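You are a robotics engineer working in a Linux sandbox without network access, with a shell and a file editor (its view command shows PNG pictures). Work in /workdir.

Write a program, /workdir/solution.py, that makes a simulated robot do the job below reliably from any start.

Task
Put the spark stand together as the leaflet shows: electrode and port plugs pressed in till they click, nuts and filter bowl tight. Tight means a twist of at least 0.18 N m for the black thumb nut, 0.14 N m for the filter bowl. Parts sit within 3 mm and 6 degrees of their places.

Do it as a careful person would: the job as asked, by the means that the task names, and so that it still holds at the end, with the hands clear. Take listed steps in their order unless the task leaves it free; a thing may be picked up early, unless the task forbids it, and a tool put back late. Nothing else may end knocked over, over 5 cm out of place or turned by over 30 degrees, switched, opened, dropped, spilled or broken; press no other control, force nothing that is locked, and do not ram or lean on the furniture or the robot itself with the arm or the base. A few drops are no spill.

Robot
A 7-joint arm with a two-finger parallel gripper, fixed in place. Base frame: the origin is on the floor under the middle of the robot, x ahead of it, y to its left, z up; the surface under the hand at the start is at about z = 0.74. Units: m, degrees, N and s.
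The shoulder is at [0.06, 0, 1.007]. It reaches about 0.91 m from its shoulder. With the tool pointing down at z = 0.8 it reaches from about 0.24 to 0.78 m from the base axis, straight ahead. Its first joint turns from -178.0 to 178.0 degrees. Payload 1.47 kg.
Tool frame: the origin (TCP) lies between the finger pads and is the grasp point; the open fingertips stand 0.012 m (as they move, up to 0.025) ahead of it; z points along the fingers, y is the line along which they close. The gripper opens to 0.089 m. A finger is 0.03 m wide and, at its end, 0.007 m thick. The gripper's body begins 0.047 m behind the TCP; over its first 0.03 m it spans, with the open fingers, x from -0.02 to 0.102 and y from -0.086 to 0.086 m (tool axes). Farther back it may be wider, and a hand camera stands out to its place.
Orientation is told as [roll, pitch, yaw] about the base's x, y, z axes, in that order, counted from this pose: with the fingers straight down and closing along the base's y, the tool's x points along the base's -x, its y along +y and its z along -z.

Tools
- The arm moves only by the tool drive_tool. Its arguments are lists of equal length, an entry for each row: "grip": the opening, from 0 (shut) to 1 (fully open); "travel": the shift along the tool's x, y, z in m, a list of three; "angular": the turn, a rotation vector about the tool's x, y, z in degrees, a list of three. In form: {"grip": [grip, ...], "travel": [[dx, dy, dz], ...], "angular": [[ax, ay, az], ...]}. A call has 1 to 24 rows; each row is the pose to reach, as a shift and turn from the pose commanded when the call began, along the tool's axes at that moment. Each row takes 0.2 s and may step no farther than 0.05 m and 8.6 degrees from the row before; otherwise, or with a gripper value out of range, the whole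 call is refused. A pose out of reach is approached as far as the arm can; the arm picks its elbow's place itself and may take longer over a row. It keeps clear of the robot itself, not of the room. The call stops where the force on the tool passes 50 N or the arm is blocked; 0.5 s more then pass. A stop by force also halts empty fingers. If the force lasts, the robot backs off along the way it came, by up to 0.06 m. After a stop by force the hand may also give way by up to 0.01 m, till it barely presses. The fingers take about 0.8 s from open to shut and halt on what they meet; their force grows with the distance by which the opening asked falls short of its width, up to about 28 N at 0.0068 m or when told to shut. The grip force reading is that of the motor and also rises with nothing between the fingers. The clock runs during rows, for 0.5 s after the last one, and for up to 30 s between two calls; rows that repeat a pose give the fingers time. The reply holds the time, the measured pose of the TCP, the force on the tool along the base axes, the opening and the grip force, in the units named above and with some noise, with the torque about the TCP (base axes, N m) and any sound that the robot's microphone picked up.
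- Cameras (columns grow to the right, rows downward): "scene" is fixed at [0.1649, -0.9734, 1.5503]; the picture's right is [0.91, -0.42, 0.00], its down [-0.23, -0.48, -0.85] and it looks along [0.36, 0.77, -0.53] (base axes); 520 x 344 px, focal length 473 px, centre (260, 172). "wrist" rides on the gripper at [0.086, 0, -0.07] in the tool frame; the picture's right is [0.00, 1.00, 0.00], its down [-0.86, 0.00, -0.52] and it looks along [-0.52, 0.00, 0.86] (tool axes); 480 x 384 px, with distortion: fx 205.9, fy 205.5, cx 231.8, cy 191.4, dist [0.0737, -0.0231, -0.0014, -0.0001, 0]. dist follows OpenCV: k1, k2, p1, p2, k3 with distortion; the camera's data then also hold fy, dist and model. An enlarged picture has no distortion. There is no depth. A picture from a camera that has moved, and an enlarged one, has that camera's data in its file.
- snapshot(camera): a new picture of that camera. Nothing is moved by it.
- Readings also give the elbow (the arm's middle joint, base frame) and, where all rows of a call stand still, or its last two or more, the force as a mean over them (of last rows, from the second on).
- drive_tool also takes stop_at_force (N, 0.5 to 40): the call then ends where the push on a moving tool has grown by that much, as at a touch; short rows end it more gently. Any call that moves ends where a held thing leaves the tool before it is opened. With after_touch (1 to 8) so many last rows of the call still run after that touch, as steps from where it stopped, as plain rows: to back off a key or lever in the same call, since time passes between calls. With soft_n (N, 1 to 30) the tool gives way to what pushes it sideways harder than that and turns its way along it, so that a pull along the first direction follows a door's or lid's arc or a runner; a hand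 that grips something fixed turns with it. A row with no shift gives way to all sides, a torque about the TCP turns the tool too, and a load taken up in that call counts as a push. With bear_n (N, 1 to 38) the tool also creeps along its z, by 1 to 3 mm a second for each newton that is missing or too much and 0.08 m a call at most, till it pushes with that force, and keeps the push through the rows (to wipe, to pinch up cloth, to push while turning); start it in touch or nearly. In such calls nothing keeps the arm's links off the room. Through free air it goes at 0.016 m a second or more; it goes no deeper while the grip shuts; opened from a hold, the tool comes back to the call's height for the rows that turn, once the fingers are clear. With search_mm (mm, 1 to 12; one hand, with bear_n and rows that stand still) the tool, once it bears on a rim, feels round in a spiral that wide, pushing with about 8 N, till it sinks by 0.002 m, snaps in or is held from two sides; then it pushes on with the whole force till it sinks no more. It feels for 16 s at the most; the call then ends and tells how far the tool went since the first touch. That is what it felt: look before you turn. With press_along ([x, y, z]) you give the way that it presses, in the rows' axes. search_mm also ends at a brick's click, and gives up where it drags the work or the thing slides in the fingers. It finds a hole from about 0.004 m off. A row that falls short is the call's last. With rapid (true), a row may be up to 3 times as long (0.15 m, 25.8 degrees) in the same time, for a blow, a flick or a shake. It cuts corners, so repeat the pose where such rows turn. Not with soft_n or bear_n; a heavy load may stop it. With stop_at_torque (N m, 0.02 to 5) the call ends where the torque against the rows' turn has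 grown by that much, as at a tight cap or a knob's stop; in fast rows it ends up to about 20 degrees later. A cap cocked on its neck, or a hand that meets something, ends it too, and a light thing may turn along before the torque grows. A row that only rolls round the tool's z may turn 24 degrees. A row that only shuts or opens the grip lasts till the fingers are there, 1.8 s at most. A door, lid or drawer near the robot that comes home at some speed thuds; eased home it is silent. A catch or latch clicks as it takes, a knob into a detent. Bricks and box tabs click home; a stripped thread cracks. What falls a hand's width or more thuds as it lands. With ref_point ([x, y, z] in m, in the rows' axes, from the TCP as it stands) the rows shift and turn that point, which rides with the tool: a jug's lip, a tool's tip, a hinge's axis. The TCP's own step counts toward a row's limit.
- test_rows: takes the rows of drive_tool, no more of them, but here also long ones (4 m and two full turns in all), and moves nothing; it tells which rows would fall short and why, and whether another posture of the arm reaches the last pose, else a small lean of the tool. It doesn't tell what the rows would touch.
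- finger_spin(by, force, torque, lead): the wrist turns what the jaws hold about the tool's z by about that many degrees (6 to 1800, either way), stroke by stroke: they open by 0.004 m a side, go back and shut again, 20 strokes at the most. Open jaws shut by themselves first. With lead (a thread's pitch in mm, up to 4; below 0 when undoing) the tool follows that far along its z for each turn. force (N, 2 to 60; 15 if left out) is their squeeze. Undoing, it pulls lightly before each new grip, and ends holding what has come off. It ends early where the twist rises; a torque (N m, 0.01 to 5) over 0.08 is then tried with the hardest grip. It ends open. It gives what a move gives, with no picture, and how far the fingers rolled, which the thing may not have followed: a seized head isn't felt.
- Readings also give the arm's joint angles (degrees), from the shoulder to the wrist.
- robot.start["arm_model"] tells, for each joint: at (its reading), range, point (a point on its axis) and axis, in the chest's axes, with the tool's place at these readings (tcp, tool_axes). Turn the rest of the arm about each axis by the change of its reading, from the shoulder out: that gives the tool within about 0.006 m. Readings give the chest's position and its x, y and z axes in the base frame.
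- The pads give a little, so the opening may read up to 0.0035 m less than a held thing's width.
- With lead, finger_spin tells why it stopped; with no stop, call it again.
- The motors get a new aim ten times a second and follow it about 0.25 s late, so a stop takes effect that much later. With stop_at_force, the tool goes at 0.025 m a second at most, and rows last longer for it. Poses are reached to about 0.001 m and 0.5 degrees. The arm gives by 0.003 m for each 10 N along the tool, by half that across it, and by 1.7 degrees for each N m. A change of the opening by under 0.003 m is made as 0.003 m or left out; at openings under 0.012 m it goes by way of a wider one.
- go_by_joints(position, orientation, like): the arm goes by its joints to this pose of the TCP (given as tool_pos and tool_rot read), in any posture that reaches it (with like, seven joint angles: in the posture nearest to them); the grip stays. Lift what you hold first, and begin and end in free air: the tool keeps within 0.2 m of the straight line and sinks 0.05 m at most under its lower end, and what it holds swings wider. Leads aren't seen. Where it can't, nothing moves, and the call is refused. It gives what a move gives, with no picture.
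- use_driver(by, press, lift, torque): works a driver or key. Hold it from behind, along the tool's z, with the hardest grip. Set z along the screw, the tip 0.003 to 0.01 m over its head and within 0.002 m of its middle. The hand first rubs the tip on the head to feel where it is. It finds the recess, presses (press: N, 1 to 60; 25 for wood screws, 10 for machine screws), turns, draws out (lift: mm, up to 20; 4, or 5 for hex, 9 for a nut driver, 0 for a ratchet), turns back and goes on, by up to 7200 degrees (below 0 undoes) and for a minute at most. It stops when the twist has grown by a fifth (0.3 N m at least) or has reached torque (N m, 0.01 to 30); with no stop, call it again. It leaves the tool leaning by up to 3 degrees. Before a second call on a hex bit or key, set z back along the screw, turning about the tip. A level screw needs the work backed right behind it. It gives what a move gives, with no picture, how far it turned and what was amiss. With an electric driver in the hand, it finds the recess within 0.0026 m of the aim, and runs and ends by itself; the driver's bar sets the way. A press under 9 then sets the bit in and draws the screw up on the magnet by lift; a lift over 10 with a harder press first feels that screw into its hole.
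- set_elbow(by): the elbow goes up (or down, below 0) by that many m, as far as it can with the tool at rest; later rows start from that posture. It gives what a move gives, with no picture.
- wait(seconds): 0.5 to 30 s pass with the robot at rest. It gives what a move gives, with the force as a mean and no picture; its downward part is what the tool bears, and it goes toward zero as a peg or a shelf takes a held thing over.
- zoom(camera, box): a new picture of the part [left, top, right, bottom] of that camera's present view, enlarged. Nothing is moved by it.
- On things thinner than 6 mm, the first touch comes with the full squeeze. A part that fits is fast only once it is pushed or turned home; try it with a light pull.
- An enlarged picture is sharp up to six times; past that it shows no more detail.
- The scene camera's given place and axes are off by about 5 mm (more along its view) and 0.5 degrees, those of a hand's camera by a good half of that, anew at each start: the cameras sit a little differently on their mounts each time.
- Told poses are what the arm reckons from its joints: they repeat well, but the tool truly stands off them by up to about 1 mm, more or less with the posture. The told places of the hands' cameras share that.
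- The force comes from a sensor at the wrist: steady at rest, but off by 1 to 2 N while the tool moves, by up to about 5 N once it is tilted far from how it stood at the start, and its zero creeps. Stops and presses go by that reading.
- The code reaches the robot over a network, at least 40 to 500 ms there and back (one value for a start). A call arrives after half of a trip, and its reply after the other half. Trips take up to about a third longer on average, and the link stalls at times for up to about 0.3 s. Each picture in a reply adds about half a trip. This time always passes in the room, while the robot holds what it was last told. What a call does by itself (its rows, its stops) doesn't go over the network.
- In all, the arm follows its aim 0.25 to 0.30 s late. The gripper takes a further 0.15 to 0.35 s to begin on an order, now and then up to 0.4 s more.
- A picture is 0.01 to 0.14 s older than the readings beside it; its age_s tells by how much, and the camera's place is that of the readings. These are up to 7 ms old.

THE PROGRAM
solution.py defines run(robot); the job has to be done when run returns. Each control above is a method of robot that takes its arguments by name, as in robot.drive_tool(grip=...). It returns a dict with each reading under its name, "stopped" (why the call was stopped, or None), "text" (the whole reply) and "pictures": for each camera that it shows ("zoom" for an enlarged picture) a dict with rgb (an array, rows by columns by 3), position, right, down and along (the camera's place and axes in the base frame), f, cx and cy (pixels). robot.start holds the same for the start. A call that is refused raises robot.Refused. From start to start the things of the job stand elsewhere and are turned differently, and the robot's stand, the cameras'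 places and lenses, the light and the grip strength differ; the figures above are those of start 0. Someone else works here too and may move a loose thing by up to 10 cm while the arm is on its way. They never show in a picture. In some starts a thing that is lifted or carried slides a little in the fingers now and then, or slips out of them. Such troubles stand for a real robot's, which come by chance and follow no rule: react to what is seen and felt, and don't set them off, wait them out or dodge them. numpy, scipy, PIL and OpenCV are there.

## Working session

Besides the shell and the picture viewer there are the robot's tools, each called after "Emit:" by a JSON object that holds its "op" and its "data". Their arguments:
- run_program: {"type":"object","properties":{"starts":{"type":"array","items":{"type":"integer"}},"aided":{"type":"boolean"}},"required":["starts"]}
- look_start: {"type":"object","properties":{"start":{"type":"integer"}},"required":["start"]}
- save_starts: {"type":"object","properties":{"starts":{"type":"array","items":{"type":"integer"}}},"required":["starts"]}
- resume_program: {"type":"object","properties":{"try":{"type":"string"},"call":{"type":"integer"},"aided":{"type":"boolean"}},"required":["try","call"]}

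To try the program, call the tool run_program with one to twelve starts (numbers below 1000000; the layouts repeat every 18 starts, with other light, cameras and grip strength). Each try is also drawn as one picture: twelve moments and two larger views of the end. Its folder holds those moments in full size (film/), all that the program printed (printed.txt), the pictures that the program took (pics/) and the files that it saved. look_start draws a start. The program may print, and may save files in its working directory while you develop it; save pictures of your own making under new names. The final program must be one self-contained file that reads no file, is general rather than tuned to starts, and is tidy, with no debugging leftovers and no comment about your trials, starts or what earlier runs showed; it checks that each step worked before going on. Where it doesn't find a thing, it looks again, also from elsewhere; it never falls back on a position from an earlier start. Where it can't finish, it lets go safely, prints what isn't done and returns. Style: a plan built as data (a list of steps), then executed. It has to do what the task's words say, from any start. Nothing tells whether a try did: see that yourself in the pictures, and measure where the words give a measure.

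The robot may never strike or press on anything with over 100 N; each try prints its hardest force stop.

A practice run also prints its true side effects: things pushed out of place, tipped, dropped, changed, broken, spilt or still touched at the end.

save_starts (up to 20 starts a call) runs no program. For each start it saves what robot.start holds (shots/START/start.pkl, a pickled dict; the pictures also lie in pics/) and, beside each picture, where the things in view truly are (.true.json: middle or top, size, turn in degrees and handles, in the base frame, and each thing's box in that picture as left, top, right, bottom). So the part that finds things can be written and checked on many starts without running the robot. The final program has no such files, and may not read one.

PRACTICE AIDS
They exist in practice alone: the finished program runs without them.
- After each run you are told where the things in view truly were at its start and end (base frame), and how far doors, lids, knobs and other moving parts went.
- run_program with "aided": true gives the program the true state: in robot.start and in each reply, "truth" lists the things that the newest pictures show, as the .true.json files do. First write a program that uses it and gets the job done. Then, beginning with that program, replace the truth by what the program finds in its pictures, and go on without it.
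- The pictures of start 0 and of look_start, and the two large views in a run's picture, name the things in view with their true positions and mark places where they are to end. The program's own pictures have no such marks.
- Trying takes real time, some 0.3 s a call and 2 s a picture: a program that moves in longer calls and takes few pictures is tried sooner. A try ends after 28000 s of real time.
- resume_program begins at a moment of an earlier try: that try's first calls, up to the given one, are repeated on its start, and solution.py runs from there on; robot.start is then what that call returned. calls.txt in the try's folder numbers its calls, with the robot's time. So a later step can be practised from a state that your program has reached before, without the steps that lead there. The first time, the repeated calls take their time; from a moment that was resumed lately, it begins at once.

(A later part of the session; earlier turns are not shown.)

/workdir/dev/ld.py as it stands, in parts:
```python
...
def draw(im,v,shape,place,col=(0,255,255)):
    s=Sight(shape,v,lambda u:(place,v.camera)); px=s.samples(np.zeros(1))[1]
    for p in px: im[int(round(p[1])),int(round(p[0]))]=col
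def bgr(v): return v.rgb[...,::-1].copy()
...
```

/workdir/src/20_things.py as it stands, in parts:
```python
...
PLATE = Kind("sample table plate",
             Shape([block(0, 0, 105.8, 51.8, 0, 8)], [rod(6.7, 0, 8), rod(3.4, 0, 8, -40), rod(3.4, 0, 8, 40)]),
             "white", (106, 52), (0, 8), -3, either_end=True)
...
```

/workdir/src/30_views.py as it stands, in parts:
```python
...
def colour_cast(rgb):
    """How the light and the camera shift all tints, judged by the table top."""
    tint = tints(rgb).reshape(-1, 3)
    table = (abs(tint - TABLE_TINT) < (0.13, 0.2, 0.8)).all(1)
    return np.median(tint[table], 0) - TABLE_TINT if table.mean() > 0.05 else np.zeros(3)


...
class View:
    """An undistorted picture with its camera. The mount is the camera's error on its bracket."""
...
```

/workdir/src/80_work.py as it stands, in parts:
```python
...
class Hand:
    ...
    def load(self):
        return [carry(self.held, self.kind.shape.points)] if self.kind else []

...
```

Emit:
{"op": "run_program", "data": {"starts": [1,2,3,4,5,6,7,8], "aided": true}}

```text
start 1: the program ran to its end; ended at 292 s after 149 calls; force stops 0; side effects: none; picture: runs/015_start1/film.png
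truly, at the start (base frame, m): spark stand base middle [0.542, -0.135, 0.788], turned -164.0 degrees; ceramic insulator middle [0.591, 0.242, 0.767], turned -81.0 degrees; sealing ring middle [0.595, 0.14, 0.762], turned -83.0 degrees; copper chamber ring middle [0.678, 0.103, 0.762], turned 22.0 degrees; sample table plate middle [0.666, 0.193, 0.764], turned -83.0 degrees; window slide middle [0.59, -0.4, 0.771], turned -90.0 degrees; filter cartridge middle [0.646, -0.272, 0.768], turned -174.0 degrees; brass electrode middle [0.526, 0.127, 0.779], turned -83.0 degrees; black thumb nut middle [0.678, -0.355, 0.757], turned 159.0 degrees; black thumb nut middle [0.62, -0.349, 0.757], turned 144.0 degrees; filter bowl middle [0.548, -0.291, 0.771], turned -50.0 degrees; blue port plug middle [0.515, -0.362, 0.766], turned -90.0 degrees; red port plug middle [0.714, -0.248, 0.749], turned -108.0 degrees; plug stand middle [0.515, -0.362, 0.756], turned -90.0 degrees; plug stand middle [0.515, -0.417, 0.756], turned -90.0 degrees; argon line board middle [0.59, -0.35, 0.75], turned -90.0 degrees
truly, at the end (base frame, m): spark stand base middle [0.542, -0.135, 0.788], turned -164.0 degrees; ceramic insulator middle [0.591, 0.242, 0.767], turned -81.0 degrees; sealing ring middle [0.595, 0.14, 0.762], turned -83.0 degrees; copper chamber ring middle [0.678, 0.103, 0.762], turned 22.0 degrees; sample table plate middle [0.666, 0.193, 0.764], turned -83.0 degrees; filter cartridge middle [0.646, -0.272, 0.768], turned -174.0 degrees; brass electrode middle [0.526, 0.127, 0.779], turned -83.0 degrees; black thumb nut middle [0.678, -0.355, 0.757], turned 159.0 degrees; black thumb nut middle [0.62, -0.349, 0.757], turned 144.0 degrees; filter bowl middle [0.548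, -0.291, 0.771], turned -50.0 degrees; blue port plug middle [0.515, -0.362, 0.766], turned -90.0 degrees; red port plug middle [0.714, -0.248, 0.749], turned -108.0 degrees; electrode rest middle [0.526, 0.127, 0.759], turned -83.0 degrees; plug stand middle [0.515, -0.362, 0.756], turned -90.0 degrees; argon line board middle [0.59, -0.35, 0.75], turned -90.0 degrees; spark stand leaflet middle [0.844, -0.115, 0.873], turned -91.0 degrees
ceramic insulator: the base does not look as it should
ceramic insulator: the base does not look as it should
ceramic insulator: the base does not look as it should
ceramic insulator: the base does not look as it should
ceramic insulator: the base does not look as it should
ceramic insulator: the base does not look as it should
ceramic insulator: the base does not look as it should
ceramic insulator: the base does not look as it should
ceramic insulator: the base does not look as it should
Not done: ceramic insulator, brass electrode, sealing ring, copper chamber ring, sample table plate, black thumb nut, black thumb nut, window slide, filter cartridge, filter bowl, blue port plug, red port plug

start 2: the program ran to its end; ended at 1151 s after 408 calls; force stops 0; side effects: none; picture: runs/015_start2/film.png
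truly, at the start (base frame, m): spark stand base middle [0.579, 0.018, 0.788], turned -84.0 degrees; ceramic insulator middle [0.533, 0.353, 0.767], turned 6.0 degrees; sealing ring middle [0.635, 0.225, 0.762], turned -90.0 degrees; copper chamber ring middle [0.686, 0.373, 0.759], turned 81.0 degrees; sample table plate middle [0.712, 0.27, 0.764], turned -90.0 degrees; window slide middle [0.644, -0.303, 0.771], turned -91.0 degrees; filter cartridge middle [0.542, -0.169, 0.768], turned -36.0 degrees; brass electrode middle [0.565, 0.22, 0.779], turned -90.0 degrees; black thumb nut middle [0.723, -0.204, 0.757], turned -91.0 degrees; black thumb nut middle [0.657, -0.263, 0.757], turned -175.0 degrees; filter bowl middle [0.601, -0.142, 0.767], turned 42.0 degrees; blue port plug middle [0.582, -0.222, 0.759], turned -71.0 degrees; red port plug middle [0.743, -0.157, 0.759], turned -175.0 degrees; electrode rest middle [0.565, 0.22, 0.759], turned -90.0 degrees; plug stand middle [0.569, -0.264, 0.756], turned -91.0 degrees; argon line board middle [0.645, -0.253, 0.75], turned -91.0 degrees
truly, at the end (base frame, m): spark stand base middle [0.579, 0.018, 0.788], turned -84.0 degrees; ceramic insulator middle [0.583, 0.07, 0.779], turned 43.0 degrees; sample table plate middle [0.582, 0.071, 0.813], turned -84.0 degrees; window slide middle [0.602, -0.01, 0.779], turned -84.0 degrees; brass electrode middle [0.583, 0.071, 0.788], turned -49.0 degrees; black thumb nut middle [0.587, 0.031, 0.824], turned -130.0 degrees; black thumb nut middle [0.579, 0.11, 0.824], turned 168.0 degrees; filter bowl middle [0.611, -0.067, 0.791], turned -21.0 degrees; blue port plug middle [0.541, -0.019, 0.772], turned 152.0 degrees; red port plug middle [0.743, -0.157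, 0.759], turned 179.0 degrees; electrode rest middle [0.565, 0.22, 0.759], turned -90.0 degrees; spark chamber board middle [0.64, 0.27, 0.75], turned -90.0 degrees; spark stand leaflet middle [0.892, -0.008, 0.873], turned -88.0 degrees; plug stand middle [0.569, -0.264, 0.756], turned -91.0 degrees; argon line board middle [0.645, -0.253, 0.75], turned -91.0 degrees; plug stand middle [0.569, -0.319, 0.756], turned -91.0 degrees
blue port plug: the arm was stopped on its way: out of reach
blue port plug: the arm was stopped on its way: out of reach
blue port plug: the arm was stopped on its way: out of reach
blue port plug: the arm was stopped on its way: out of reach
blue port plug: the arm was stopped on its way: out of reach
blue port plug: the arm was stopped on its way: out of reach
blue port plug: the arm was stopped on its way: out of reach
blue port plug: the arm was stopped on its way: out of reach
blue port plug: the arm was stopped on its way: out of reach
Not done: blue port plug, red port plug

start 3: the program ran to its end; ended at 586 s after 237 calls; force stops 0; side effects: none; picture: runs/015_start3/film.png
truly, at the start (base frame, m): spark stand base middle [0.649, 0.077, 0.788], turned -88.0 degrees; ceramic insulator middle [0.516, 0.443, 0.754], turned -154.0 degrees; sealing ring middle [0.635, 0.275, 0.762], turned -90.0 degrees; copper chamber ring middle [0.634, 0.397, 0.762], turned 165.0 degrees; sample table plate middle [0.712, 0.32, 0.764], turned -90.0 degrees; window slide middle [0.64, -0.25, 0.771], turned -90.0 degrees; filter cartridge middle [0.558, -0.077, 0.751], turned -6.0 degrees; brass electrode middle [0.565, 0.27, 0.779], turned -90.0 degrees; black thumb nut middle [0.63, -0.14, 0.757], turned -32.0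 degrees; black thumb nut middle [0.651, -0.204, 0.757], turned 106.0 degrees; filter bowl middle [0.565, -0.145, 0.776], turned -90.0 degrees; blue port plug middle [0.512, -0.066, 0.749], turned -12.0 degrees; red port plug middle [0.735, -0.295, 0.759], turned 34.0 degrees; electrode rest middle [0.565, 0.27, 0.759], turned -90.0 degrees; spark chamber board middle [0.64, 0.32, 0.75], turned -90.0 degrees
truly, at the end (base frame, m): spark stand base middle [0.649, 0.077, 0.788], turned -88.0 degrees; sealing ring middle [0.657, 0.13, 0.782], turned -59.0 degrees; copper chamber ring middle [0.657, 0.13, 0.797], turned -132.0 degrees; sample table plate middle [0.712, 0.32, 0.764], turned -90.0 degrees; window slide middle [0.64, -0.25, 0.771], turned -90.0 degrees; filter cartridge middle [0.558, -0.077, 0.751], turned -6.0 degrees; brass electrode middle [0.657, 0.129, 0.788], turned -58.0 degrees; black thumb nut middle [0.63, -0.14, 0.757], turned -32.0 degrees; black thumb nut middle [0.651, -0.204, 0.757], turned 106.0 degrees; filter bowl middle [0.565, -0.145, 0.776], turned -90.0 degrees; blue port plug middle [0.512, -0.066, 0.749], turned -12.0 degrees; red port plug middle [0.735, -0.295, 0.759], turned 34.0 degrees; spark chamber board middle [0.64, 0.32, 0.75], turned -90.0 degrees; electrode rest middle [0.565, 0.27, 0.759], turned -90.0 degrees; spark stand leaflet middle [0.891, -0.022, 0.873], turned -87.0 degrees
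sample table plate: the fingers cannot get at the sample table plate
sample table plate: the fingers cannot get at the sample table plate
sample table plate: the fingers cannot get at the sample table plate
sample table plate: the fingers cannot get at the sample table plate
sample table plate: the fingers cannot get at the sample table plate
sample table plate: the fingers cannot get at the sample table plate
sample table plate: the fingers cannot get at the sample table plate
sample table plate: the fingers cannot get at the sample table plate
sample table plate: the fingers cannot get at the sample table plate
Not done: sample table plate, black thumb nut, black thumb nut, window slide, filter cartridge, filter bowl, blue port plug, red port plug

start 4: the program ran to its end; ended at 1123 s after 345 calls; force stops 0; side effects: none; picture: runs/015_start4/film.png
truly, at the start (base frame, m): spark stand base middle [0.6, 0.067, 0.788], turned -88.0 degrees; ceramic insulator middle [0.505, 0.389, 0.767], turned -60.0 degrees; sealing ring middle [0.593, 0.274, 0.762], turned -96.0 degrees; copper chamber ring middle [0.632, 0.41, 0.762], turned -105.0 degrees; sample table plate middle [0.674, 0.311, 0.764], turned -96.0 degrees; window slide middle [0.59, -0.25, 0.771], turned -90.0 degrees; filter cartridge middle [0.671, -0.209, 0.768], turned 135.0 degrees; brass electrode middle [0.523, 0.276, 0.779], turned -96.0 degrees; black thumb nut middle [0.679, -0.16, 0.757], turned 61.0 degrees; black thumb nut middle [0.576, -0.201, 0.757], turned -168.0 degrees; filter bowl middle [0.515, -0.145, 0.776], turned -90.0 degrees; blue port plug middle [0.609, -0.143, 0.759], turned 94.0 degrees; red port plug middle [0.664, -0.289, 0.759], turned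 -126.0 degrees; plug stand middle [0.515, -0.212, 0.756], turned -90.0 degrees; plug stand middle [0.515, -0.267, 0.756], turned -90.0 degrees; argon line board middle [0.59, -0.2, 0.75], turned -90.0 degrees
truly, at the end (base frame, m): spark stand base middle [0.6, 0.067, 0.788], turned -88.0 degrees; sealing ring middle [0.608, 0.119, 0.782], turned -64.0 degrees; copper chamber ring middle [0.607, 0.119, 0.797], turned 167.0 degrees; sample table plate middle [0.608, 0.119, 0.813], turned -89.0 degrees; window slide middle [0.621, 0.038, 0.779], turned 92.0 degrees; brass electrode middle [0.608, 0.119, 0.788], turned -64.0 degrees; black thumb nut middle [0.609, 0.079, 0.824], turned 75.0 degrees; black thumb nut middle [0.606, 0.159, 0.824], turned 123.0 degrees; filter bowl middle [0.625, -0.02, 0.791], turned -66.0 degrees; blue port plug middle [0.559, 0.033, 0.772], turned 157.0 degrees; red port plug middle [0.561, -0.027, 0.772], turned -157.0 degrees; argon line board middle [0.59, -0.2, 0.75], turned -90.0 degrees; plug stand middle [0.515, -0.212, 0.756], turned -90.0 degrees; spark stand leaflet middle [0.839, -0.027, 0.873], turned -85.0 degrees; plug stand middle [0.515, -0.267, 0.756], turned -90.0 degrees; electrode rest middle [0.523, 0.276, 0.759], turned -96.0 degrees

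start 5: the program ran to its end; ended at 462 s after 247 calls; force stops 0; side effects: none; picture: runs/015_start5/film.png
truly, at the start (base frame, m): spark stand base middle [0.518, -0.026, 0.788], turned -172.0 degrees; ceramic insulator middle [0.443, 0.334, 0.755], turned -93.0 degrees; sealing ring middle [0.583, 0.199, 0.762], turned -93.0 degrees; copper chamber ring middle [0.691, 0.34, 0.76], turned -166.0 degrees; sample table plate middle [0.663, 0.24, 0.764], turned -93.0 degrees; window slide middle [0.579, -0.302, 0.771], turned -91.0 degrees; filter cartridge middle [0.594, -0.245, 0.768], turned -34.0 degrees; brass electrode middle [0.513, 0.198, 0.779], turned -93.0 degrees; black thumb nut middle [0.672, -0.151, 0.752], turned 14.0 degrees; black thumb nut middle [0.657, -0.304, 0.757], turned -91.0 degrees; filter bowl middle [0.586, -0.175, 0.771], turned 133.0 degrees; blue port plug middle [0.631, -0.256, 0.759], turned -178.0 degrees; red port plug middle [0.717, -0.261, 0.749], turned -15.0 degrees; plug stand middle [0.505, -0.263, 0.756], turned -91.0 degrees; electrode rest middle [0.513, 0.198, 0.759], turned -93.0 degrees; argon line board middle [0.58, -0.253, 0.75], turned -91.0 degrees
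truly, at the end (base frame, m): spark stand base middle [0.518, -0.026, 0.788], turned -172.0 degrees; ceramic insulator middle [0.571, -0.029, 0.779], turned -161.0 degrees; sealing ring middle [0.572, -0.029, 0.782], turned -114.0 degrees; copper chamber ring middle [0.571, -0.029, 0.797], turned -93.0 degrees; sample table plate middle [0.663, 0.24, 0.764], turned -93.0 degrees; window slide middle [0.579, -0.302, 0.771], turned -91.0 degrees; filter cartridge middle [0.594, -0.245, 0.768], turned -34.0 degrees; brass electrode middle [0.571, -0.029, 0.788], turned -131.0 degrees; black thumb nut middle [0.672, -0.151, 0.752], turned 14.0 degrees; black thumb nut middle [0.657, -0.304, 0.757], turned -91.0 degrees; filter bowl middle [0.586, -0.175, 0.771], turned 133.0 degrees; blue port plug middle [0.631, -0.256, 0.759], turned -178.0 degrees; red port plug middle [0.717, -0.261, 0.749], turned -15.0 degrees; spark chamber board middle [0.591, 0.244, 0.75], turned -93.0 degrees; electrode rest middle [0.513, 0.197, 0.759], turned -93.0 degrees
sample table plate: the arm was stopped on its way: out of reach
sample table plate: the arm was stopped on its way: out of reach
sample table plate: the arm was stopped on its way: out of reach
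sample table plate: the arm was stopped on its way: out of reach
sample table plate: the arm was stopped on its way: out of reach
sample table plate: the arm was stopped on its way: out of reach
sample table plate: the arm was stopped on its way: out of reach
sample table plate: the arm was stopped on its way: out of reach
sample table plate: the arm was stopped on its way: out of reach
Not done: sample table plate, black thumb nut, black thumb nut, window slide, filter cartridge, filter bowl, blue port plug, red port plug

start 6: the program ran to its end; ended at 1141 s after 392 calls; force stops 0; side effects: none; picture: runs/015_start6/film.png
truly, at the start (base frame, m): spark stand base middle [0.543, -0.106, 0.788], turned -35.0 degrees; ceramic insulator middle [0.499, 0.286, 0.754], turned 2.0 degrees; sealing ring middle [0.603, 0.109, 0.762], turned -92.0 degrees; copper chamber ring middle [0.599, 0.219, 0.762], turned 29.0 degrees; sample table plate middle [0.681, 0.151, 0.764], turned -92.0 degrees; window slide middle [0.59, -0.4, 0.771], turned -90.0 degrees; filter cartridge middle [0.606, -0.272, 0.768], turned -176.0 degrees; brass electrode middle [0.533, 0.106, 0.779], turned -92.0 degrees; black thumb nut middle [0.614, -0.361, 0.757], turned -14.0 degrees; black thumb nut middle [0.668, -0.4, 0.757], turned -90.0 degrees; filter bowl middle [0.493, -0.28, 0.771], turned -97.0 degrees; blue port plug middle [0.643, -0.294, 0.759], turned -92.0 degrees; red port plug middle [0.739, -0.327, 0.749], turned 41.0 degrees; plug stand middle [0.515, -0.362, 0.756], turned -90.0 degrees; electrode rest middle [0.533, 0.106, 0.759], turned -92.0 degrees; argon line board middle [0.59, -0.35, 0.75], turned -90.0 degrees
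truly, at the end (base frame, m): spark stand base middle [0.543, -0.106, 0.788], turned -35.0 degrees; sealing ring middle [0.507, -0.068, 0.782], turned -113.0 degrees; copper chamber ring middle [0.506, -0.068, 0.797], turned 8.0 degrees; sample table plate middle [0.507, -0.069, 0.813], turned 144.0 degrees; window slide middle [0.579, -0.107, 0.779], turned -35.0 degrees; black thumb nut middle [0.474, -0.045, 0.824], turned -43.0 degrees; black thumb nut middle [0.539, -0.091, 0.824], turned -157.0 degrees; filter bowl middle [0.628, -0.139, 0.791], turned -58.0 degrees; blue port plug middle [0.545, -0.159, 0.772], turned -169.0 degrees; red port plug middle [0.594, -0.193, 0.772], turned -2.0 degrees; argon line board middle [0.59, -0.35, 0.75], turned -90.0 degrees; plug stand middle [0.515, -0.362, 0.756], turned -90.0 degrees; spark stand leaflet middle [0.851, -0.096, 0.873], turned -89.0 degrees; plug stand middle [0.515, -0.417, 0.756], turned -90.0 degrees; electrode rest middle [0.533, 0.105, 0.759], turned -92.0 degrees; spark chamber board middle [0.61, 0.153, 0.75], turned -92.0 degrees

start 7: the program ran to its end; ended at 1743 s after 589 calls; force stops 0; side effects: none; picture: runs/015_start7/film.png
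truly, at the start (base frame, m): spark stand base middle [0.585, 0.081, 0.788], turned 3.0 degrees; ceramic insulator middle [0.702, 0.385, 0.767], turned 141.0 degrees; sealing ring middle [0.591, 0.259, 0.762], turned -95.0 degrees; copper chamber ring middle [0.598, 0.37, 0.762], turned 131.0 degrees; sample table plate middle [0.671, 0.297, 0.764], turned -95.0 degrees; window slide middle [0.59, -0.25, 0.771], turned -90.0 degrees; filter cartridge middle [0.575, -0.181, 0.768], turned -104.0 degrees; brass electrode middle [0.521, 0.26, 0.779], turned -95.0 degrees; black thumb nut middle [0.621, -0.125, 0.757], turned 25.0 degrees; black thumb nut middle [0.613, -0.069, 0.747], turned -167.0 degrees; filter bowl middle [0.515, -0.145, 0.776], turned -90.0 degrees; blue port plug middle [0.654, -0.178, 0.759], turned -167.0 degrees; red port plug middle [0.63, -0.275, 0.759], turned -180.0 degrees; electrode rest middle [0.521, 0.26, 0.759], turned -95.0 degrees
truly, at the end (base frame, m): spark stand base middle [0.585, 0.081, 0.788], turned 3.0 degrees; sealing ring middle [0.534, 0.088, 0.782], turned -108.0 degrees; copper chamber ring middle [0.534, 0.089, 0.797], turned 117.0 degrees; sample table plate middle [0.492, 0.086, 0.802], turned 160.0 degrees; window slide middle [0.59, -0.25, 0.771], turned -90.0 degrees; filter cartridge middle [0.575, -0.181, 0.768], turned -104.0 degrees; brass electrode middle [0.533, 0.088, 0.787], turned -107.0 degrees; black thumb nut middle [0.621, -0.125, 0.757], turned 25.0 degrees; black thumb nut middle [0.613, -0.069, 0.747], turned -167.0 degrees; filter bowl middle [0.515, -0.145, 0.776], turned -90.0 degrees; blue port plug middle [0.654, -0.178, 0.759], turned -167.0 degrees; red port plug middle [0.63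, -0.275, 0.759], turned -180.0 degrees; argon line board middle [0.59, -0.2, 0.75], turned -90.0 degrees; plug stand middle [0.515, -0.212, 0.756], turned -90.0 degrees; plug stand middle [0.515, -0.267, 0.756], turned -90.0 degrees; spark stand leaflet middle [0.848, 0.062, 0.873], turned -88.0 degrees
sample table plate: the sample table plate would not go into its place
sample table plate: the arm was stopped on its way: stopped in row 4: the held thing left the tool; the commanded pose is now the measured one
sample table plate: the sample table plate is not to be seen
sample table plate: the sample table plate is not to be seen
sample table plate: the sample table plate is not to be seen
sample table plate: the sample table plate is not to be seen
sample table plate: the sample table plate is not to be seen
sample table plate: the sample table plate is not to be seen
sample table plate: the sample table plate is not to be seen
Not done: sample table plate, black thumb nut, black thumb nut, window slide, filter cartridge, filter bowl, blue port plug, red port plug

start 8: the program ran to its end; ended at 1289 s after 414 calls; force stops 0; side effects: none; picture: runs/015_start8/film.png
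truly, at the start (base frame, m): spark stand base middle [0.558, -0.033, 0.788], turned -170.0 degrees; ceramic insulator middle [0.563, 0.266, 0.767], turned -96.0 degrees; sealing ring middle [0.635, 0.225, 0.762], turned -90.0 degrees; copper chamber ring middle [0.622, 0.374, 0.759], turned -127.0 degrees; sample table plate middle [0.712, 0.27, 0.764], turned -90.0 degrees; window slide middle [0.647, -0.292, 0.771], turned -89.0 degrees; filter cartridge middle [0.646, -0.192, 0.768], turned -89.0 degrees; brass electrode middle [0.565, 0.22, 0.779], turned -90.0 degrees; black thumb nut middle [0.725, -0.238, 0.757], turned 89.0 degrees; black thumb nut middle [0.67, -0.252, 0.757], turned -179.0 degrees; filter bowl middle [0.733, -0.147, 0.771], turned -174.0 degrees; blue port plug middle [0.608, -0.252, 0.759], turned -98.0 degrees; red port plug middle [0.63, -0.325, 0.759], turned 171.0 degrees; electrode rest middle [0.565, 0.22, 0.759], turned -90.0 degrees; spark chamber board middle [0.64, 0.27, 0.75], turned -90.0 degrees
truly, at the end (base frame, m): spark stand base middle [0.558, -0.033, 0.788], turned -171.0 degrees; sealing ring middle [0.611, -0.034, 0.782], turned -111.0 degrees; sample table plate middle [0.612, -0.034, 0.813], turned -171.0 degrees; window slide middle [0.532, -0.057, 0.779], turned 10.0 degrees; black thumb nut middle [0.65, -0.028, 0.824], turned -25.0 degrees; black thumb nut middle [0.571, -0.041, 0.824], turned -78.0 degrees; filter bowl middle [0.475, -0.069, 0.791], turned 5.0 degrees; blue port plug middle [0.519, 0.003, 0.772], turned 170.0 degrees; red port plug middle [0.46, -0.007, 0.772], turned 15.0 degrees; electrode rest middle [0.565, 0.22, 0.759], turned -90.0 degrees; plug stand middle [0.572, -0.255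, 0.756], turned -89.0 degrees; argon line board middle [0.646, -0.242, 0.75], turned -89.0 degrees; plug stand middle [0.573, -0.31, 0.756], turned -89.0 degrees; spark chamber board middle [0.64, 0.27, 0.75], turned -90.0 degrees
```

```bash
cd /workdir; head -16 runs/015_start1/log.txt | cut -c1-210; echo; for s in 2 5; do grep -n -m1 -B7 -A4 SETBACK runs/015_start$s/log.txt | grep -v zoom | cut -c1-330; echo; done; grep '^#' runs/015_start3/log.txt | sed -n '/===== sample/,$p' | head -6; grep '^#' runs/015_start7/log.txt | sed -n '/===== sample/,$p' | head -42 | tr '\n' ';'
```

```text
1 5.3 drive {'n': 23, 'g': 88.8, 'd': [55.1, 32.5, -129.3]} -> [405.1, -238.6, 1129.9] [-0.3, 28.0, 149.2] F[-0.33, -0.2, 0.07] T[0.04, -0.02, 0.03] o88.8 g0.0 q[-10, -35, -19, 130, -14, 56, 7] 
2 zoom {'camera': 'wrist', 'box': [0.0, 0.0, 480.0, 384.0]}
3 8.0 drive {'n': 7, 'g': 88.8, 'd': [-19.4, -141.3, -10.2]} -> [457.7, -105.4, 1130.3] [0.2, 28.0, 166.9] F[-0.34, 0.19, 0.04] T[0.0, -0.08, 0.01] o88.8 g0.1 q[-1, -35, -10, 131, -9, 55, 5] 
4 zoom {'camera': 'wrist', 'box': [0.0, 0.0, 480.0, 384.0]}
5 zoom {'camera': 'wrist', 'box': [231.249, 52.032, 400.85, 187.713]}
6 zoom {'camera': 'wrist', 'box': [11.594, 103.14, 179.692, 237.618]}
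7 12.2 drive {'n': 9, 'g': 88.8, 'd': [-55.1, -0.1, 203.5]} -> [502.9, -116.3, 923.9] [0.0, 20.0, 167.2] F[0.0, -0.04, -0.06] T[0.0, -0.02, 0.01] o88.8 g0.0 q[1, -11, -16, 143, -5, 28, 1] 
8 zoom {'camera': 'wrist', 'box': [111.14, 65.822, 352.264, 258.722]}
9 16.0 drive {'n': 14, 'g': 88.8, 'd': [39.8, -28.6, 31.3]} -> [556.3, -99.0, 908.2] [-0.1, -9.9, -113.0] F[-0.15, -0.24, -0.08] T[0.01, -0.04, 0.0] o88.8 g0.0 q[8, 13, -16, 112, -7, 59, -71] 
10 zoom {'camera': 'wrist', 'box': [101.555, 58.879, 362.785, 267.862]}
11 19.4 drive {'n': 12, 'g': 88.8, 'd': [-39.8, 31.9, 27.7]} -> [568.3, -152.2, 888.1] [-0.1, 15.1, -48.0] F[0.15, 0.04, -0.09] T[0.01, 0.04, 0.02] o88.8 g0.0 q[-13, 27, -8, 93, 11, 74, -157] 
12 zoom {'camera': 'wrist', 'box': [89.128, 48.982, 374.873, 277.578]}
13 25.2 drive {'n': 24, 'g': 88.8, 'd': [32.2, -9.5, -23.8]} -> [545.0, -140.5, 920.4] [-0.1, 5.9, 133.6] F[-0.2, -0.2, 0.1] T[0.02, -0.03, 0.0] o88.8 g0.1 q[10, 6, -26, 119, 0, 50, 31] 
14 29.3 drive {'n': 17, 'g': 88.8, 'd': [-13.7, 5.5, -21.1]} -> [529.5, -132.6, 939.2] [-0.2, -0.2, 22.0] F[-0.08, 0.05, 0.02] T[-0.02, 0.0, 0.0] o88.8 g0.1 q[15, 6, -31, 116, 3, 59, 140] 
15 zoom {'camera': 'wrist', 'box': [116.459, 70.353, 347.489, 255.176]}
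16 32.5 drive {'n': 11, 'g': 88.8, 'd': [-22.5, 12.7, 46.7]} -> [546.7, -112.3, 892.8] [0.1, 5.1, 87.0] F[0.05, 0.02, -0.08] T[0.01, 0.0, -0.01] o88.8 g0.0 q[16, 11, -29, 118, 0, 52, 81] 

454-332 1046.6 drive {'n': 8, 'g': 0.0, 'd': [0.0, 0.0, 0.0], 'bear_n': 27, 'press_along': [-0.002, 0.0, 1.0], 'soft_n': 3} -> [539.8, -18.9, 810.1] [-0.1, 0.3, 171.4] F[-2.9, -0.44, 25.74] T[-0.07, 0.2, 0.0] o0.0 g22.2 q[-40, 62, 69, 90, 119, -71, -131] {'heard': 'snap'}
455-# press 27 -2.1 [-2.9  -0.44 25.74] snap
456-333 1048.9 drive {'n': 8, 'g': 0.0, 'd': [0.0, 0.0, 0.0], 'bear_n': 1, 'press_along': [-0.005, 0.002, 1.0], 'soft_n': 2} -> [537.9, -19.8, 810.6] [0.0, -0.3, 171.4] F[1.15, 0.44, 4.33] T[-0.08, 0.1, 0.0] o0.0 g21.8 q[-40, 62, 69, 90, 120, -72, -132] 
457-334 1050.2 drive {'n': 3, 'g': 0.0, 'd': [-0.1, 0.0, -20.0]} -> [537.7, -19.9, 829.4] [-0.1, -0.2, 171.5] F[0.71, 0.64, -0.45] T[-0.06, 0.1, 0.01] o0.0 g22.5 q[-41, 61, 71, 90, 121, -74, -132] 
458-335 1052.9 drive {'n': 9, 'g': 0.0, 'd': [-38.9, 29.5, -3.3]} -> [495.6, -42.9, 832.5] [0.2, 30.1, -151.9] F[1.14, 0.63, -0.9] T[-0.01, 0.04, -0.01] o0.0 g22.3 q[-83, 54, 91, 133, 105, -39, -155] 
460-337 1055.0 drive {'n': 10, 'g': 0.0, 'd': [53.2, 2.3, 3.6]} -> [519.8, -28.7, 846.8] [0.3, 2.9, -133.9] F[0.6, 0.5, -0.7] T[-0.04, 0.07, 0.0] o0.0 g23.2 q[-50, 85, 99, 100, 96, -95, -175] {'out of reach, approached as far as the arm can': 'row 6 (row 6: joint 6, 7 at its end (1 is at the shoulder); short by 0.009 m and 8.0 d
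461:# SETBACK the arm was stopped on its way: out of reach
462-338 1056.5 drive {'n': 3, 'g': 0.0, 'd': [1.5, 0.2, -30.0]} -> [517.8, -27.9, 876.4] [0.5, 2.9, -134.4] F[0.52, 0.78, -0.48] T[-0.06, 0.06, 0.0] o0.0 g22.9 q[-50, 80, 100, 99, 101, -95, -175] 
463-# ===== blue port plug
464-339 1058.7 drive {'n': 7, 'g': 0.0, 'd': [-30.8, -6.7, 35.2]} -> [495.4, -45.4, 840.5] [-0.2, 30.0, -151.5] F[0.87, 0.72, -0.88] T[-0.02, 0.01, -0.02] o0.0 g22.6 q[-81, 80, 100, 133, 91, -63, -152] 

201-154 313.6 drive {'n': 17, 'g': 54.0, 'd': [-3.0, -52.0, -20.1]} -> [573.6, 23.1, 855.2] [0.1, 30.0, 87.1] F[-0.29, -0.19, -0.22] T[0.03, -0.05, 0.02] o54.4 g0.0 q[154, -31, -133, 106, -52, 75, 137] 
203-156 316.4 drive {'n': 10, 'g': 54.0, 'd': [52.7, -0.0, 3.3]} -> [571.0, -23.5, 879.7] [-0.1, -14.8, 87.0] F[-0.62, -0.23, -0.26] T[0.04, -0.07, -0.01] o54.4 g0.1 q[114, -29, -116, 114, -14, 53, 97] 
205-# seat [-0.5  0.5  0.6] 0.87
206-# ===== sample table plate
207-158 319.5 drive {'n': 12, 'g': 54.0, 'd': [-294.8, -56.9, 128.7]} -> [638.4, 264.6, 834.1] [-0.2, 26.2, 107.9] F[-0.1, -0.4, -0.4] T[0.04, -0.03, 0.01] o54.4 g0.1 q[175, -82, -89, 70, -102, 112, 133] {'out of reach, approached as far as the arm can': 'row 10 (row 10: joint 1 at its end (1 is at the shoulder); short by 0.028 
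208:# SETBACK the arm was stopped on its way: out of reach
209-159 320.3 drive {'n': 3, 'g': 54.0, 'd': [13.2, -0.1, -26.9]} -> [638.3, 263.0, 847.2] [-0.3, 26.2, 108.0] F[0.1, -0.2, -0.3] T[0.02, 0.0, 0.0] o54.4 g0.1 q[175, -79, -91, 70, -98, 111, 133] {'out of reach, approached as far as the arm can': 'row 1 (row 1: joint 1 at its end (1 is at the shoulder); short by 0.017 m and 0.0 d
210-160 321.1 drive {'n': 3, 'g': 54.0, 'd': [7.5, -0.1, -15.2]} -> [638.6, 261.5, 858.3] [-0.3, 26.1, 107.4] F[-0.2, -0.8, -0.4] T[0.09, -0.03, 0.02] o54.4 g0.2 q[175, -80, -88, 69, -101, 114, 132] {'out of reach, approached as far as the arm can': 'row 1 (row 1: joint 1 at its end (1 is at the shoulder); short by 0.005 m and 0
211-# ===== sample table plate
212-161 322.1 drive {'n': 4, 'g': 54.0, 'd': [-36.5, -14.0, 16.1]} -> [638.6, 261.8, 858.3] [-0.3, 26.2, 107.5] F[0.0, -1.0, -0.3] T[0.13, 0.0, 0.01] o54.4 g0.0 q[175, -80, -88, 69, -101, 114, 132] {'out of reach, approached as far as the arm can': 'row 1 (row 1: joint 1 at its end (1 is at the shoulder); short by 0.02 m and 2.0

# ===== sample table plate
# found [712.1 319.4 765.1] 0 0.81
# SETBACK the fingers cannot get at the sample table plate
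# ===== sample table plate
# found [712.  319.4 764.9] 0 0.84
# SETBACK the fingers cannot get at the sample table plate
# ===== sample table plate;# found [672.7 296.1 765.3] 0 0.87;# move 0 [0, 2, 3];# recheck [ 0.06 -0.02 -0.02] 0.79;# held [ 0.3  0.1 -0. ] 0.27 [ 0.6 -0.  -0.4  7.5] 0.35;# base [ 0.1 -0.3  0. ] -0.05 0.91;# miss [ 0.5  -0.32];# left 23.7;# eased 9.6;# eased 7.2;# eased 7.2;# searched 7.3;# eased 7.2;# held [ 0.5 -0.1  0.1] 0.24 [-0.6  0.   1.2  6.5] 0.35;# base [ 0.1 -0.3 -0. ] -0.04 0.92;# miss [ 0.97 -0.09];# left 28.8;# eased 15.3;# eased 7.1;# eased 7.1;# searched 7.1;# eased 7.0;# held [ 0.2  0.  -0. ] 0.28 [-0.4  0.   0.1  7.1] 0.35;# base [ 0.1 -0.2  0.1] 0.01 0.91;# miss [1.22 0.14];# left 27.1;# eased 13.7;# eased 7.0;# eased 7.0;# searched 7.0;# eased 6.8;# held [-0.1 -0.   0. ] 0.27 [-1.1  0.   0.9  6.8] 0.36;# base [ 0.  -0.2  0. ] -0.09 0.9;# miss [ 0.94 -0.01];# left 29.0;# eased 14.5;# eased 7.1;# eased 7.1;# searched 6.9;# eased 6.7;# SETBACK the sample table plate would not go into its place;# SETBACK the arm was stopped on its way: stopped in row 4: the held thing left the tool; the commanded pose is now the measured one;
```

View /workdir/runs/015_start7/film.png

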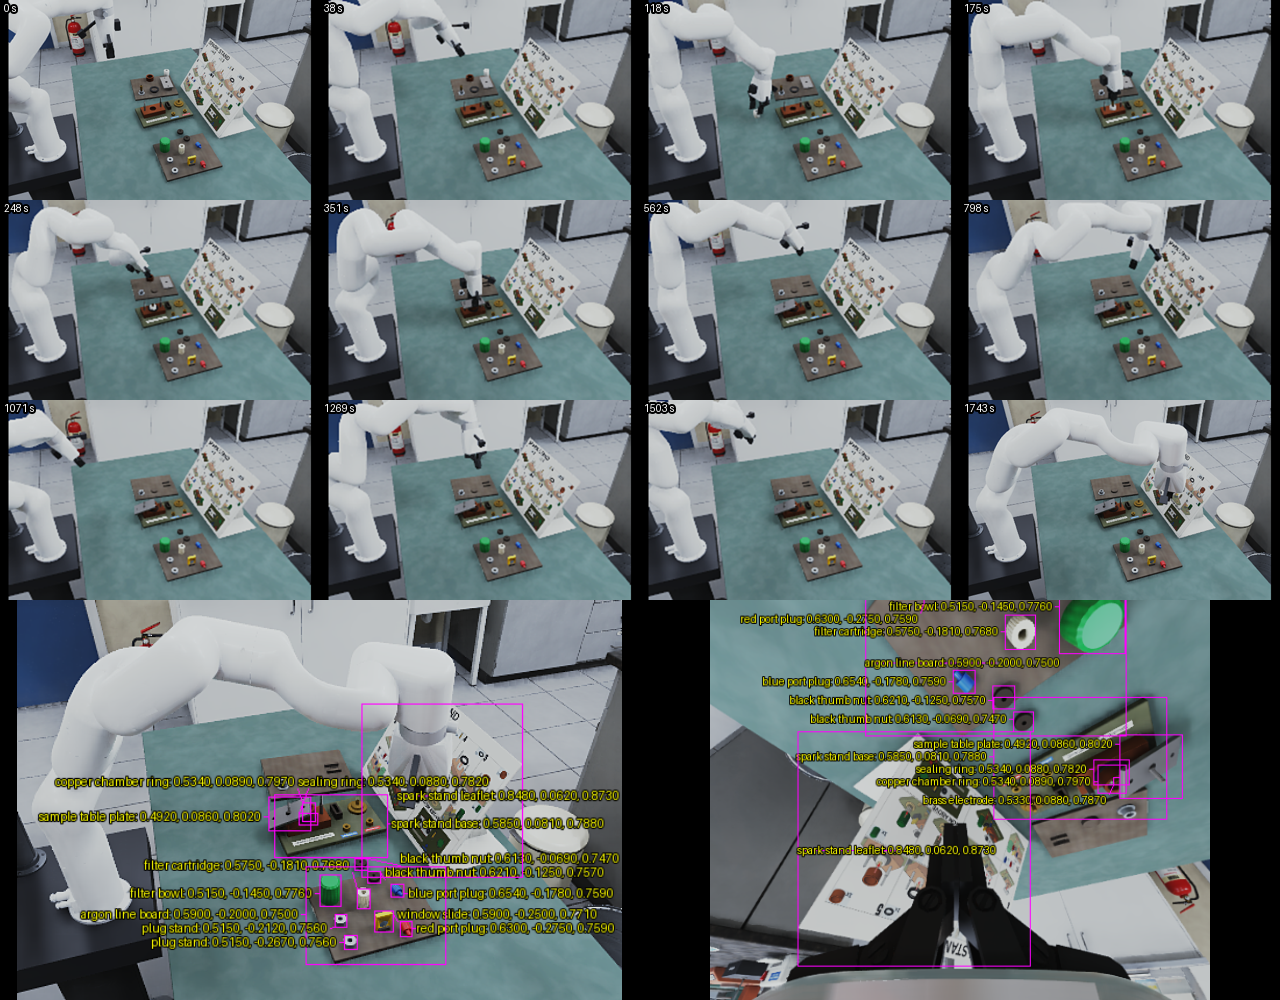

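```bash
cd /workdir; for s in 2 3 4 5 6 7 8; do echo "-- $s"; grep '^#' runs/015_start$s/log.txt | python3 -c "
import sys,re
cur='';out=[]
for l in sys.stdin:
    l=re.sub(' +',' ',l.strip()[2:])
    if l.startswith('====='): cur=l.split()[-1]
    elif l.startswith('held'):
        a=re.findall(r'-?\d+\.?\d*',l); n,f=float(a[3]),float(a[8])
        out.append(f'{cur[:4]} {n}'+(f'/{f}({a[4]},{a[6]},{a[7]})' if f>n+0.06 else ''))
print('; '.join(out))"; grep -c 'left the tool' runs/015_start$s/log.txt; done; grep -B8 -A2 -m1 'left the tool' runs/015_start7/log.txt | grep -v zoom | sed -E "s/'//g; s/, /,/g" | cut -c1-220; python3 - <<'E'
import re,numpy as np
for s in range(1,9):
    q=np.array([eval(m) for m in re.findall(r' q(\[[^\]]*\])',open(f'/workdir/runs/015_start{s}/log.txt').read())])
    print(s,q[::max(1,len(q)//22),2].tolist(), abs(q[:,4]).max(), q[:,5].min())
E
```

```text
-- 2
insu 0.76; elec 0.79; ring 0.96; ring 0.94; ring 0.96; plat 0.88; nut 0.8; nut 0.81; slid 0.89; cart 0.57; bowl 0.88; bowl 0.91; plug 0.88
1
-- 3
insu 0.59; insu 0.75; elec 0.75; ring 0.97; ring 0.91
1
-- 4
insu 0.72; elec 0.62; ring 0.96; ring 0.94; plat 0.88; nut 0.75; nut 0.76; slid 0.79/0.88(-1.1,1.1,0.2); cart 0.49; bowl 0.86; plug 0.67; plug 0.77/0.9(0.8,-1.3,-0.6)
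0
-- 5
insu 0.61/0.7(-0.,-1.,-0.); insu 0.62; elec 0.62/0.73(-0.2,-0.4,-1.1); ring 0.83; ring 0.96; ring 0.9
0
-- 6
insu 0.63; insu 0.67; elec 0.58; ring 0.84; ring 0.92; plat 0.77; nut 0.8; nut 0.8; nut 0.8; slid 0.9; cart 0.53; bowl 0.87; bowl 0.89; plug 0.62; plug 0.95
1
-- 7
insu 0.71; insu 0.6; elec 0.53/0.69(-0.9,-0.5,-1.1); ring 0.84; ring 0.83; plat 0.27/0.35(0.6,-0.4,7.5); plat 0.24/0.35(-0.6,1.2,6.5); plat 0.28/0.35(-0.4,0.1,7.1); plat 0.27/0.36(-1.1,0.9,6.8)
2
-- 8
insu 0.67; elec 0.57/0.68(-0.3,-0.7,-1.5); ring 0.84; ring 0.92; ring 0.9; plat 0.8; nut 0.83; nut 0.84; slid 0.85/0.95(0.5,-0.6,-1.1); cart 0.62; bowl 0.84; bowl 0.87; bowl 0.93; plug 0.86; plug 0.88; plug 0.88
0
# eased 7.1
201 413.7 drive {n: 8,g: 0.0,d: [0.0,0.0,0.0],bear_n: 8,press_along: [0.0,-0.016,1.0],search_mm: 3} -> [535.1,87.3,836.7] [0.5,-0.5,-178.0] F[0.11,0.42,4.81] T[-0.02,0.13,0.07] o52.2 g27.8 q[-25,16,36,123,-14,45,19] {the
# searched 6.9
202 416.0 drive {n: 8,g: 0.0,d: [0.0,0.0,0.0],bear_n: 5,press_along: [0.009,-0.009,1.0],soft_n: 1.5} -> [533.6,87.7,836.5] [0.5,-0.6,-177.0] F[0.94,-0.04,2.17] T[-0.02,-0.04,0.01] o52.2 g27.7 q[-25,16,36,123,-14,45,18] 
# eased 6.7
203 417.3 drive {n: 3,g: 0.0,d: [-0.3,0.3,-28.8]} -> [534.2,88.3,863.7] [0.5,-0.6,-177.0] F[-0.11,0.02,-2.57] T[-0.02,-0.01,0.0] o52.2 g28.2 q[-26,13,38,122,-11,49,16] 
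# SETBACK the sample table plate would not go into its place
204 418.9 drive {n: 4,g: 0.0,d: [-0.6,0.5,-60.0]} -> [534.2,88.3,924.1] [0.5,-0.5,-177.0] F[-0.38,0.07,-2.46] T[-0.07,-0.02,0.0] o52.2 g27.8 q[-27,7,38,118,-6,58,12] 
205 420.1 drive {n: 12,g: 0.0,d: [-165.5,-50.8,146.4]} -> [462.1,105.0,873.1] [0.7,0.0,-165.6] F[0.2,0.2,-0.1] T[-0.04,0.02,0.01] o17.1 g2.3 q[-25,-3,40,136,2,46,-1] {stopped: stopped in row 4: the held thing left the to
# SETBACK the arm was stopped on its way: stopped in row 4: the held thing left the tool; the commanded pose is now the measured one
206 421.5 drive {n: 3,g: 0.0,d: [0.0,0.4,-30.0]} -> [462.0,104.9,903.2] [0.7,-0.1,-165.7] F[-0.21,0.39,0.54] T[-0.06,-0.03,0.01] o0.0 g14.5 q[-25,-7,39,134,5,52,-3] 
1 [-19, -16, -31, -29, -38, -84, -122, -127, -130, -141, -145, -160, -132, -142, -144, -144, -140, -141, -143, -159, -136, -139, -144, -148, -139, -137] 52 28
2 [-23, -27, -6, -9, -17, -16, -14, -22, -13, -20, -38, -5, -28, -17, -8, -12, -10, -8, 38, 58, 100, 122, 98, 90] 140 -96
3 [21, -8, 7, 62, 58, 38, 37, 13, 35, 35, 27, 9, 30, 36, 26, 38, 28, 36, 42, 7, 8, 6, -8, -1, 0] 132 1
4 [20, 30, 41, 45, 41, 43, 40, 34, 48, 32, 49, -4, 4, -17, 18, -3, -12, -16, 13, 4, 5, 4, -7] 138 -46
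5 [-21, -24, 2, -32, -32, -23, -15, -25, -24, -26, -17, 8, -32, -118, -79, -115, -87, -87, -68, -36, -92, -68, -64, -92] 102 -7
6 [22, 53, 53, 71, 63, 58, 67, 49, 56, 50, 55, -8, -4, 8, -17, -26, 5, -9, -2, -38, -20, 14, 19, -6] 125 -8
7 [-1, -5, 6, 8, 8, 35, 20, 42, 40, 40, 38, -20, -1, 1, -9, 5, -12, -19, -9, 9, -19, 4, -36, -7] 60 -9
8 [-16, -16, -33, -48, -20, -45, -23, -20, -27, -35, -1, -36, -4, 6, 4, -38, -22, -48, -4, -12, -33, 17, 15] 133 -6
```

```bash
cd /workdir; ls runs/015_start1/pics | head -20; cat dev/mont.py; cat > dev/kp.py <<'E'
exec(open('/workdir/dev/ld.py').read())
def kept(run):
    K=pickle.load(open(glob.glob(f'/workdir/runs/{run}/kept.pkl')[0],'rb'))
    cast=colour_cast(cv2.imread(sorted(glob.glob(f'/workdir/runs/{run}/pics/*zoom.png'))[0])[...,::-1])
    for k in K: k['view']=View(k['pic'],k['tool'],k['opening'],k['mount'],cast)
    return K
E
python3 - <<'E'
exec(open('/workdir/dev/kp.py').read())
ims=[]
for r in ('015_start7','015_start6'):
    k=[k for k in kept(r) if k['tag']=='held' and 'plate' in k['kind']][0]; v=k['view']; im=bgr(v); draw(im,v,PLATE.shape,v.tool@k['held']); ims.append(im)
fs=sorted(glob.glob('/workdir/runs/015_start1/pics/*zoom.png'))
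ims+=[cv2.imread(fs[i]) for i in (1,4,6,7)]
ims=[cv2.resize(i,(480,384)) for i in ims]
cv2.imwrite('/workdir/pics/m.png',np.vstack([np.hstack(ims[:3]),np.hstack(ims[3:])]))
E
```

```text
000_scene.json
000_scene.png
000_wrist.json
000_wrist.png
003_zoom.json
003_zoom.png
005_zoom.json
005_zoom.png
006_zoom.json
006_zoom.png
007_zoom.json
007_zoom.png
010_zoom.json
010_zoom.png
012_zoom.json
012_zoom.png
015_zoom.json
015_zoom.png
019_zoom.json
019_zoom.png
import cv2,glob,sys,numpy as np
def mont(ims,cols,out,scale=1.0,rot=False):
    ims=[cv2.resize(i[::-1,::-1] if rot else i,None,fx=scale,fy=scale,interpolation=cv2.INTER_AREA) for i in ims]
    h=max(i.shape[0] for i in ims); w=max(i.shape[1] for i in ims)
    ims=[np.pad(i,((0,h-i.shape[0]),(0,w-i.shape[1]),(0,0))) for i in ims]
    while len(ims)%cols: ims.append(np.zeros_like(ims[0]))
    cv2.imwrite(out,np.vstack([np.hstack(ims[k:k+cols]) for k in range(0,len(ims),cols)]))
if __name__=='__main__':
    pat,cols,scale=sys.argv[1],int(sys.argv[2]),float(sys.argv[3])
    fs=sorted(glob.glob(pat))
    if len(sys.argv)>4: fs=eval('fs[%s]'%sys.argv[4])
    ims=[]
    for f in fs:
        im=cv2.imread(f)[::-1,::-1].copy() if 'scene' not in f and 'film' not in f else cv2.imread(f)
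        cv2.putText(im,f.split('/')[-1][:-4],(4,16),0,.5,(0,255,255),1); ims.append(im)
    mont(ims,cols,'pics/m.png',scale)
```

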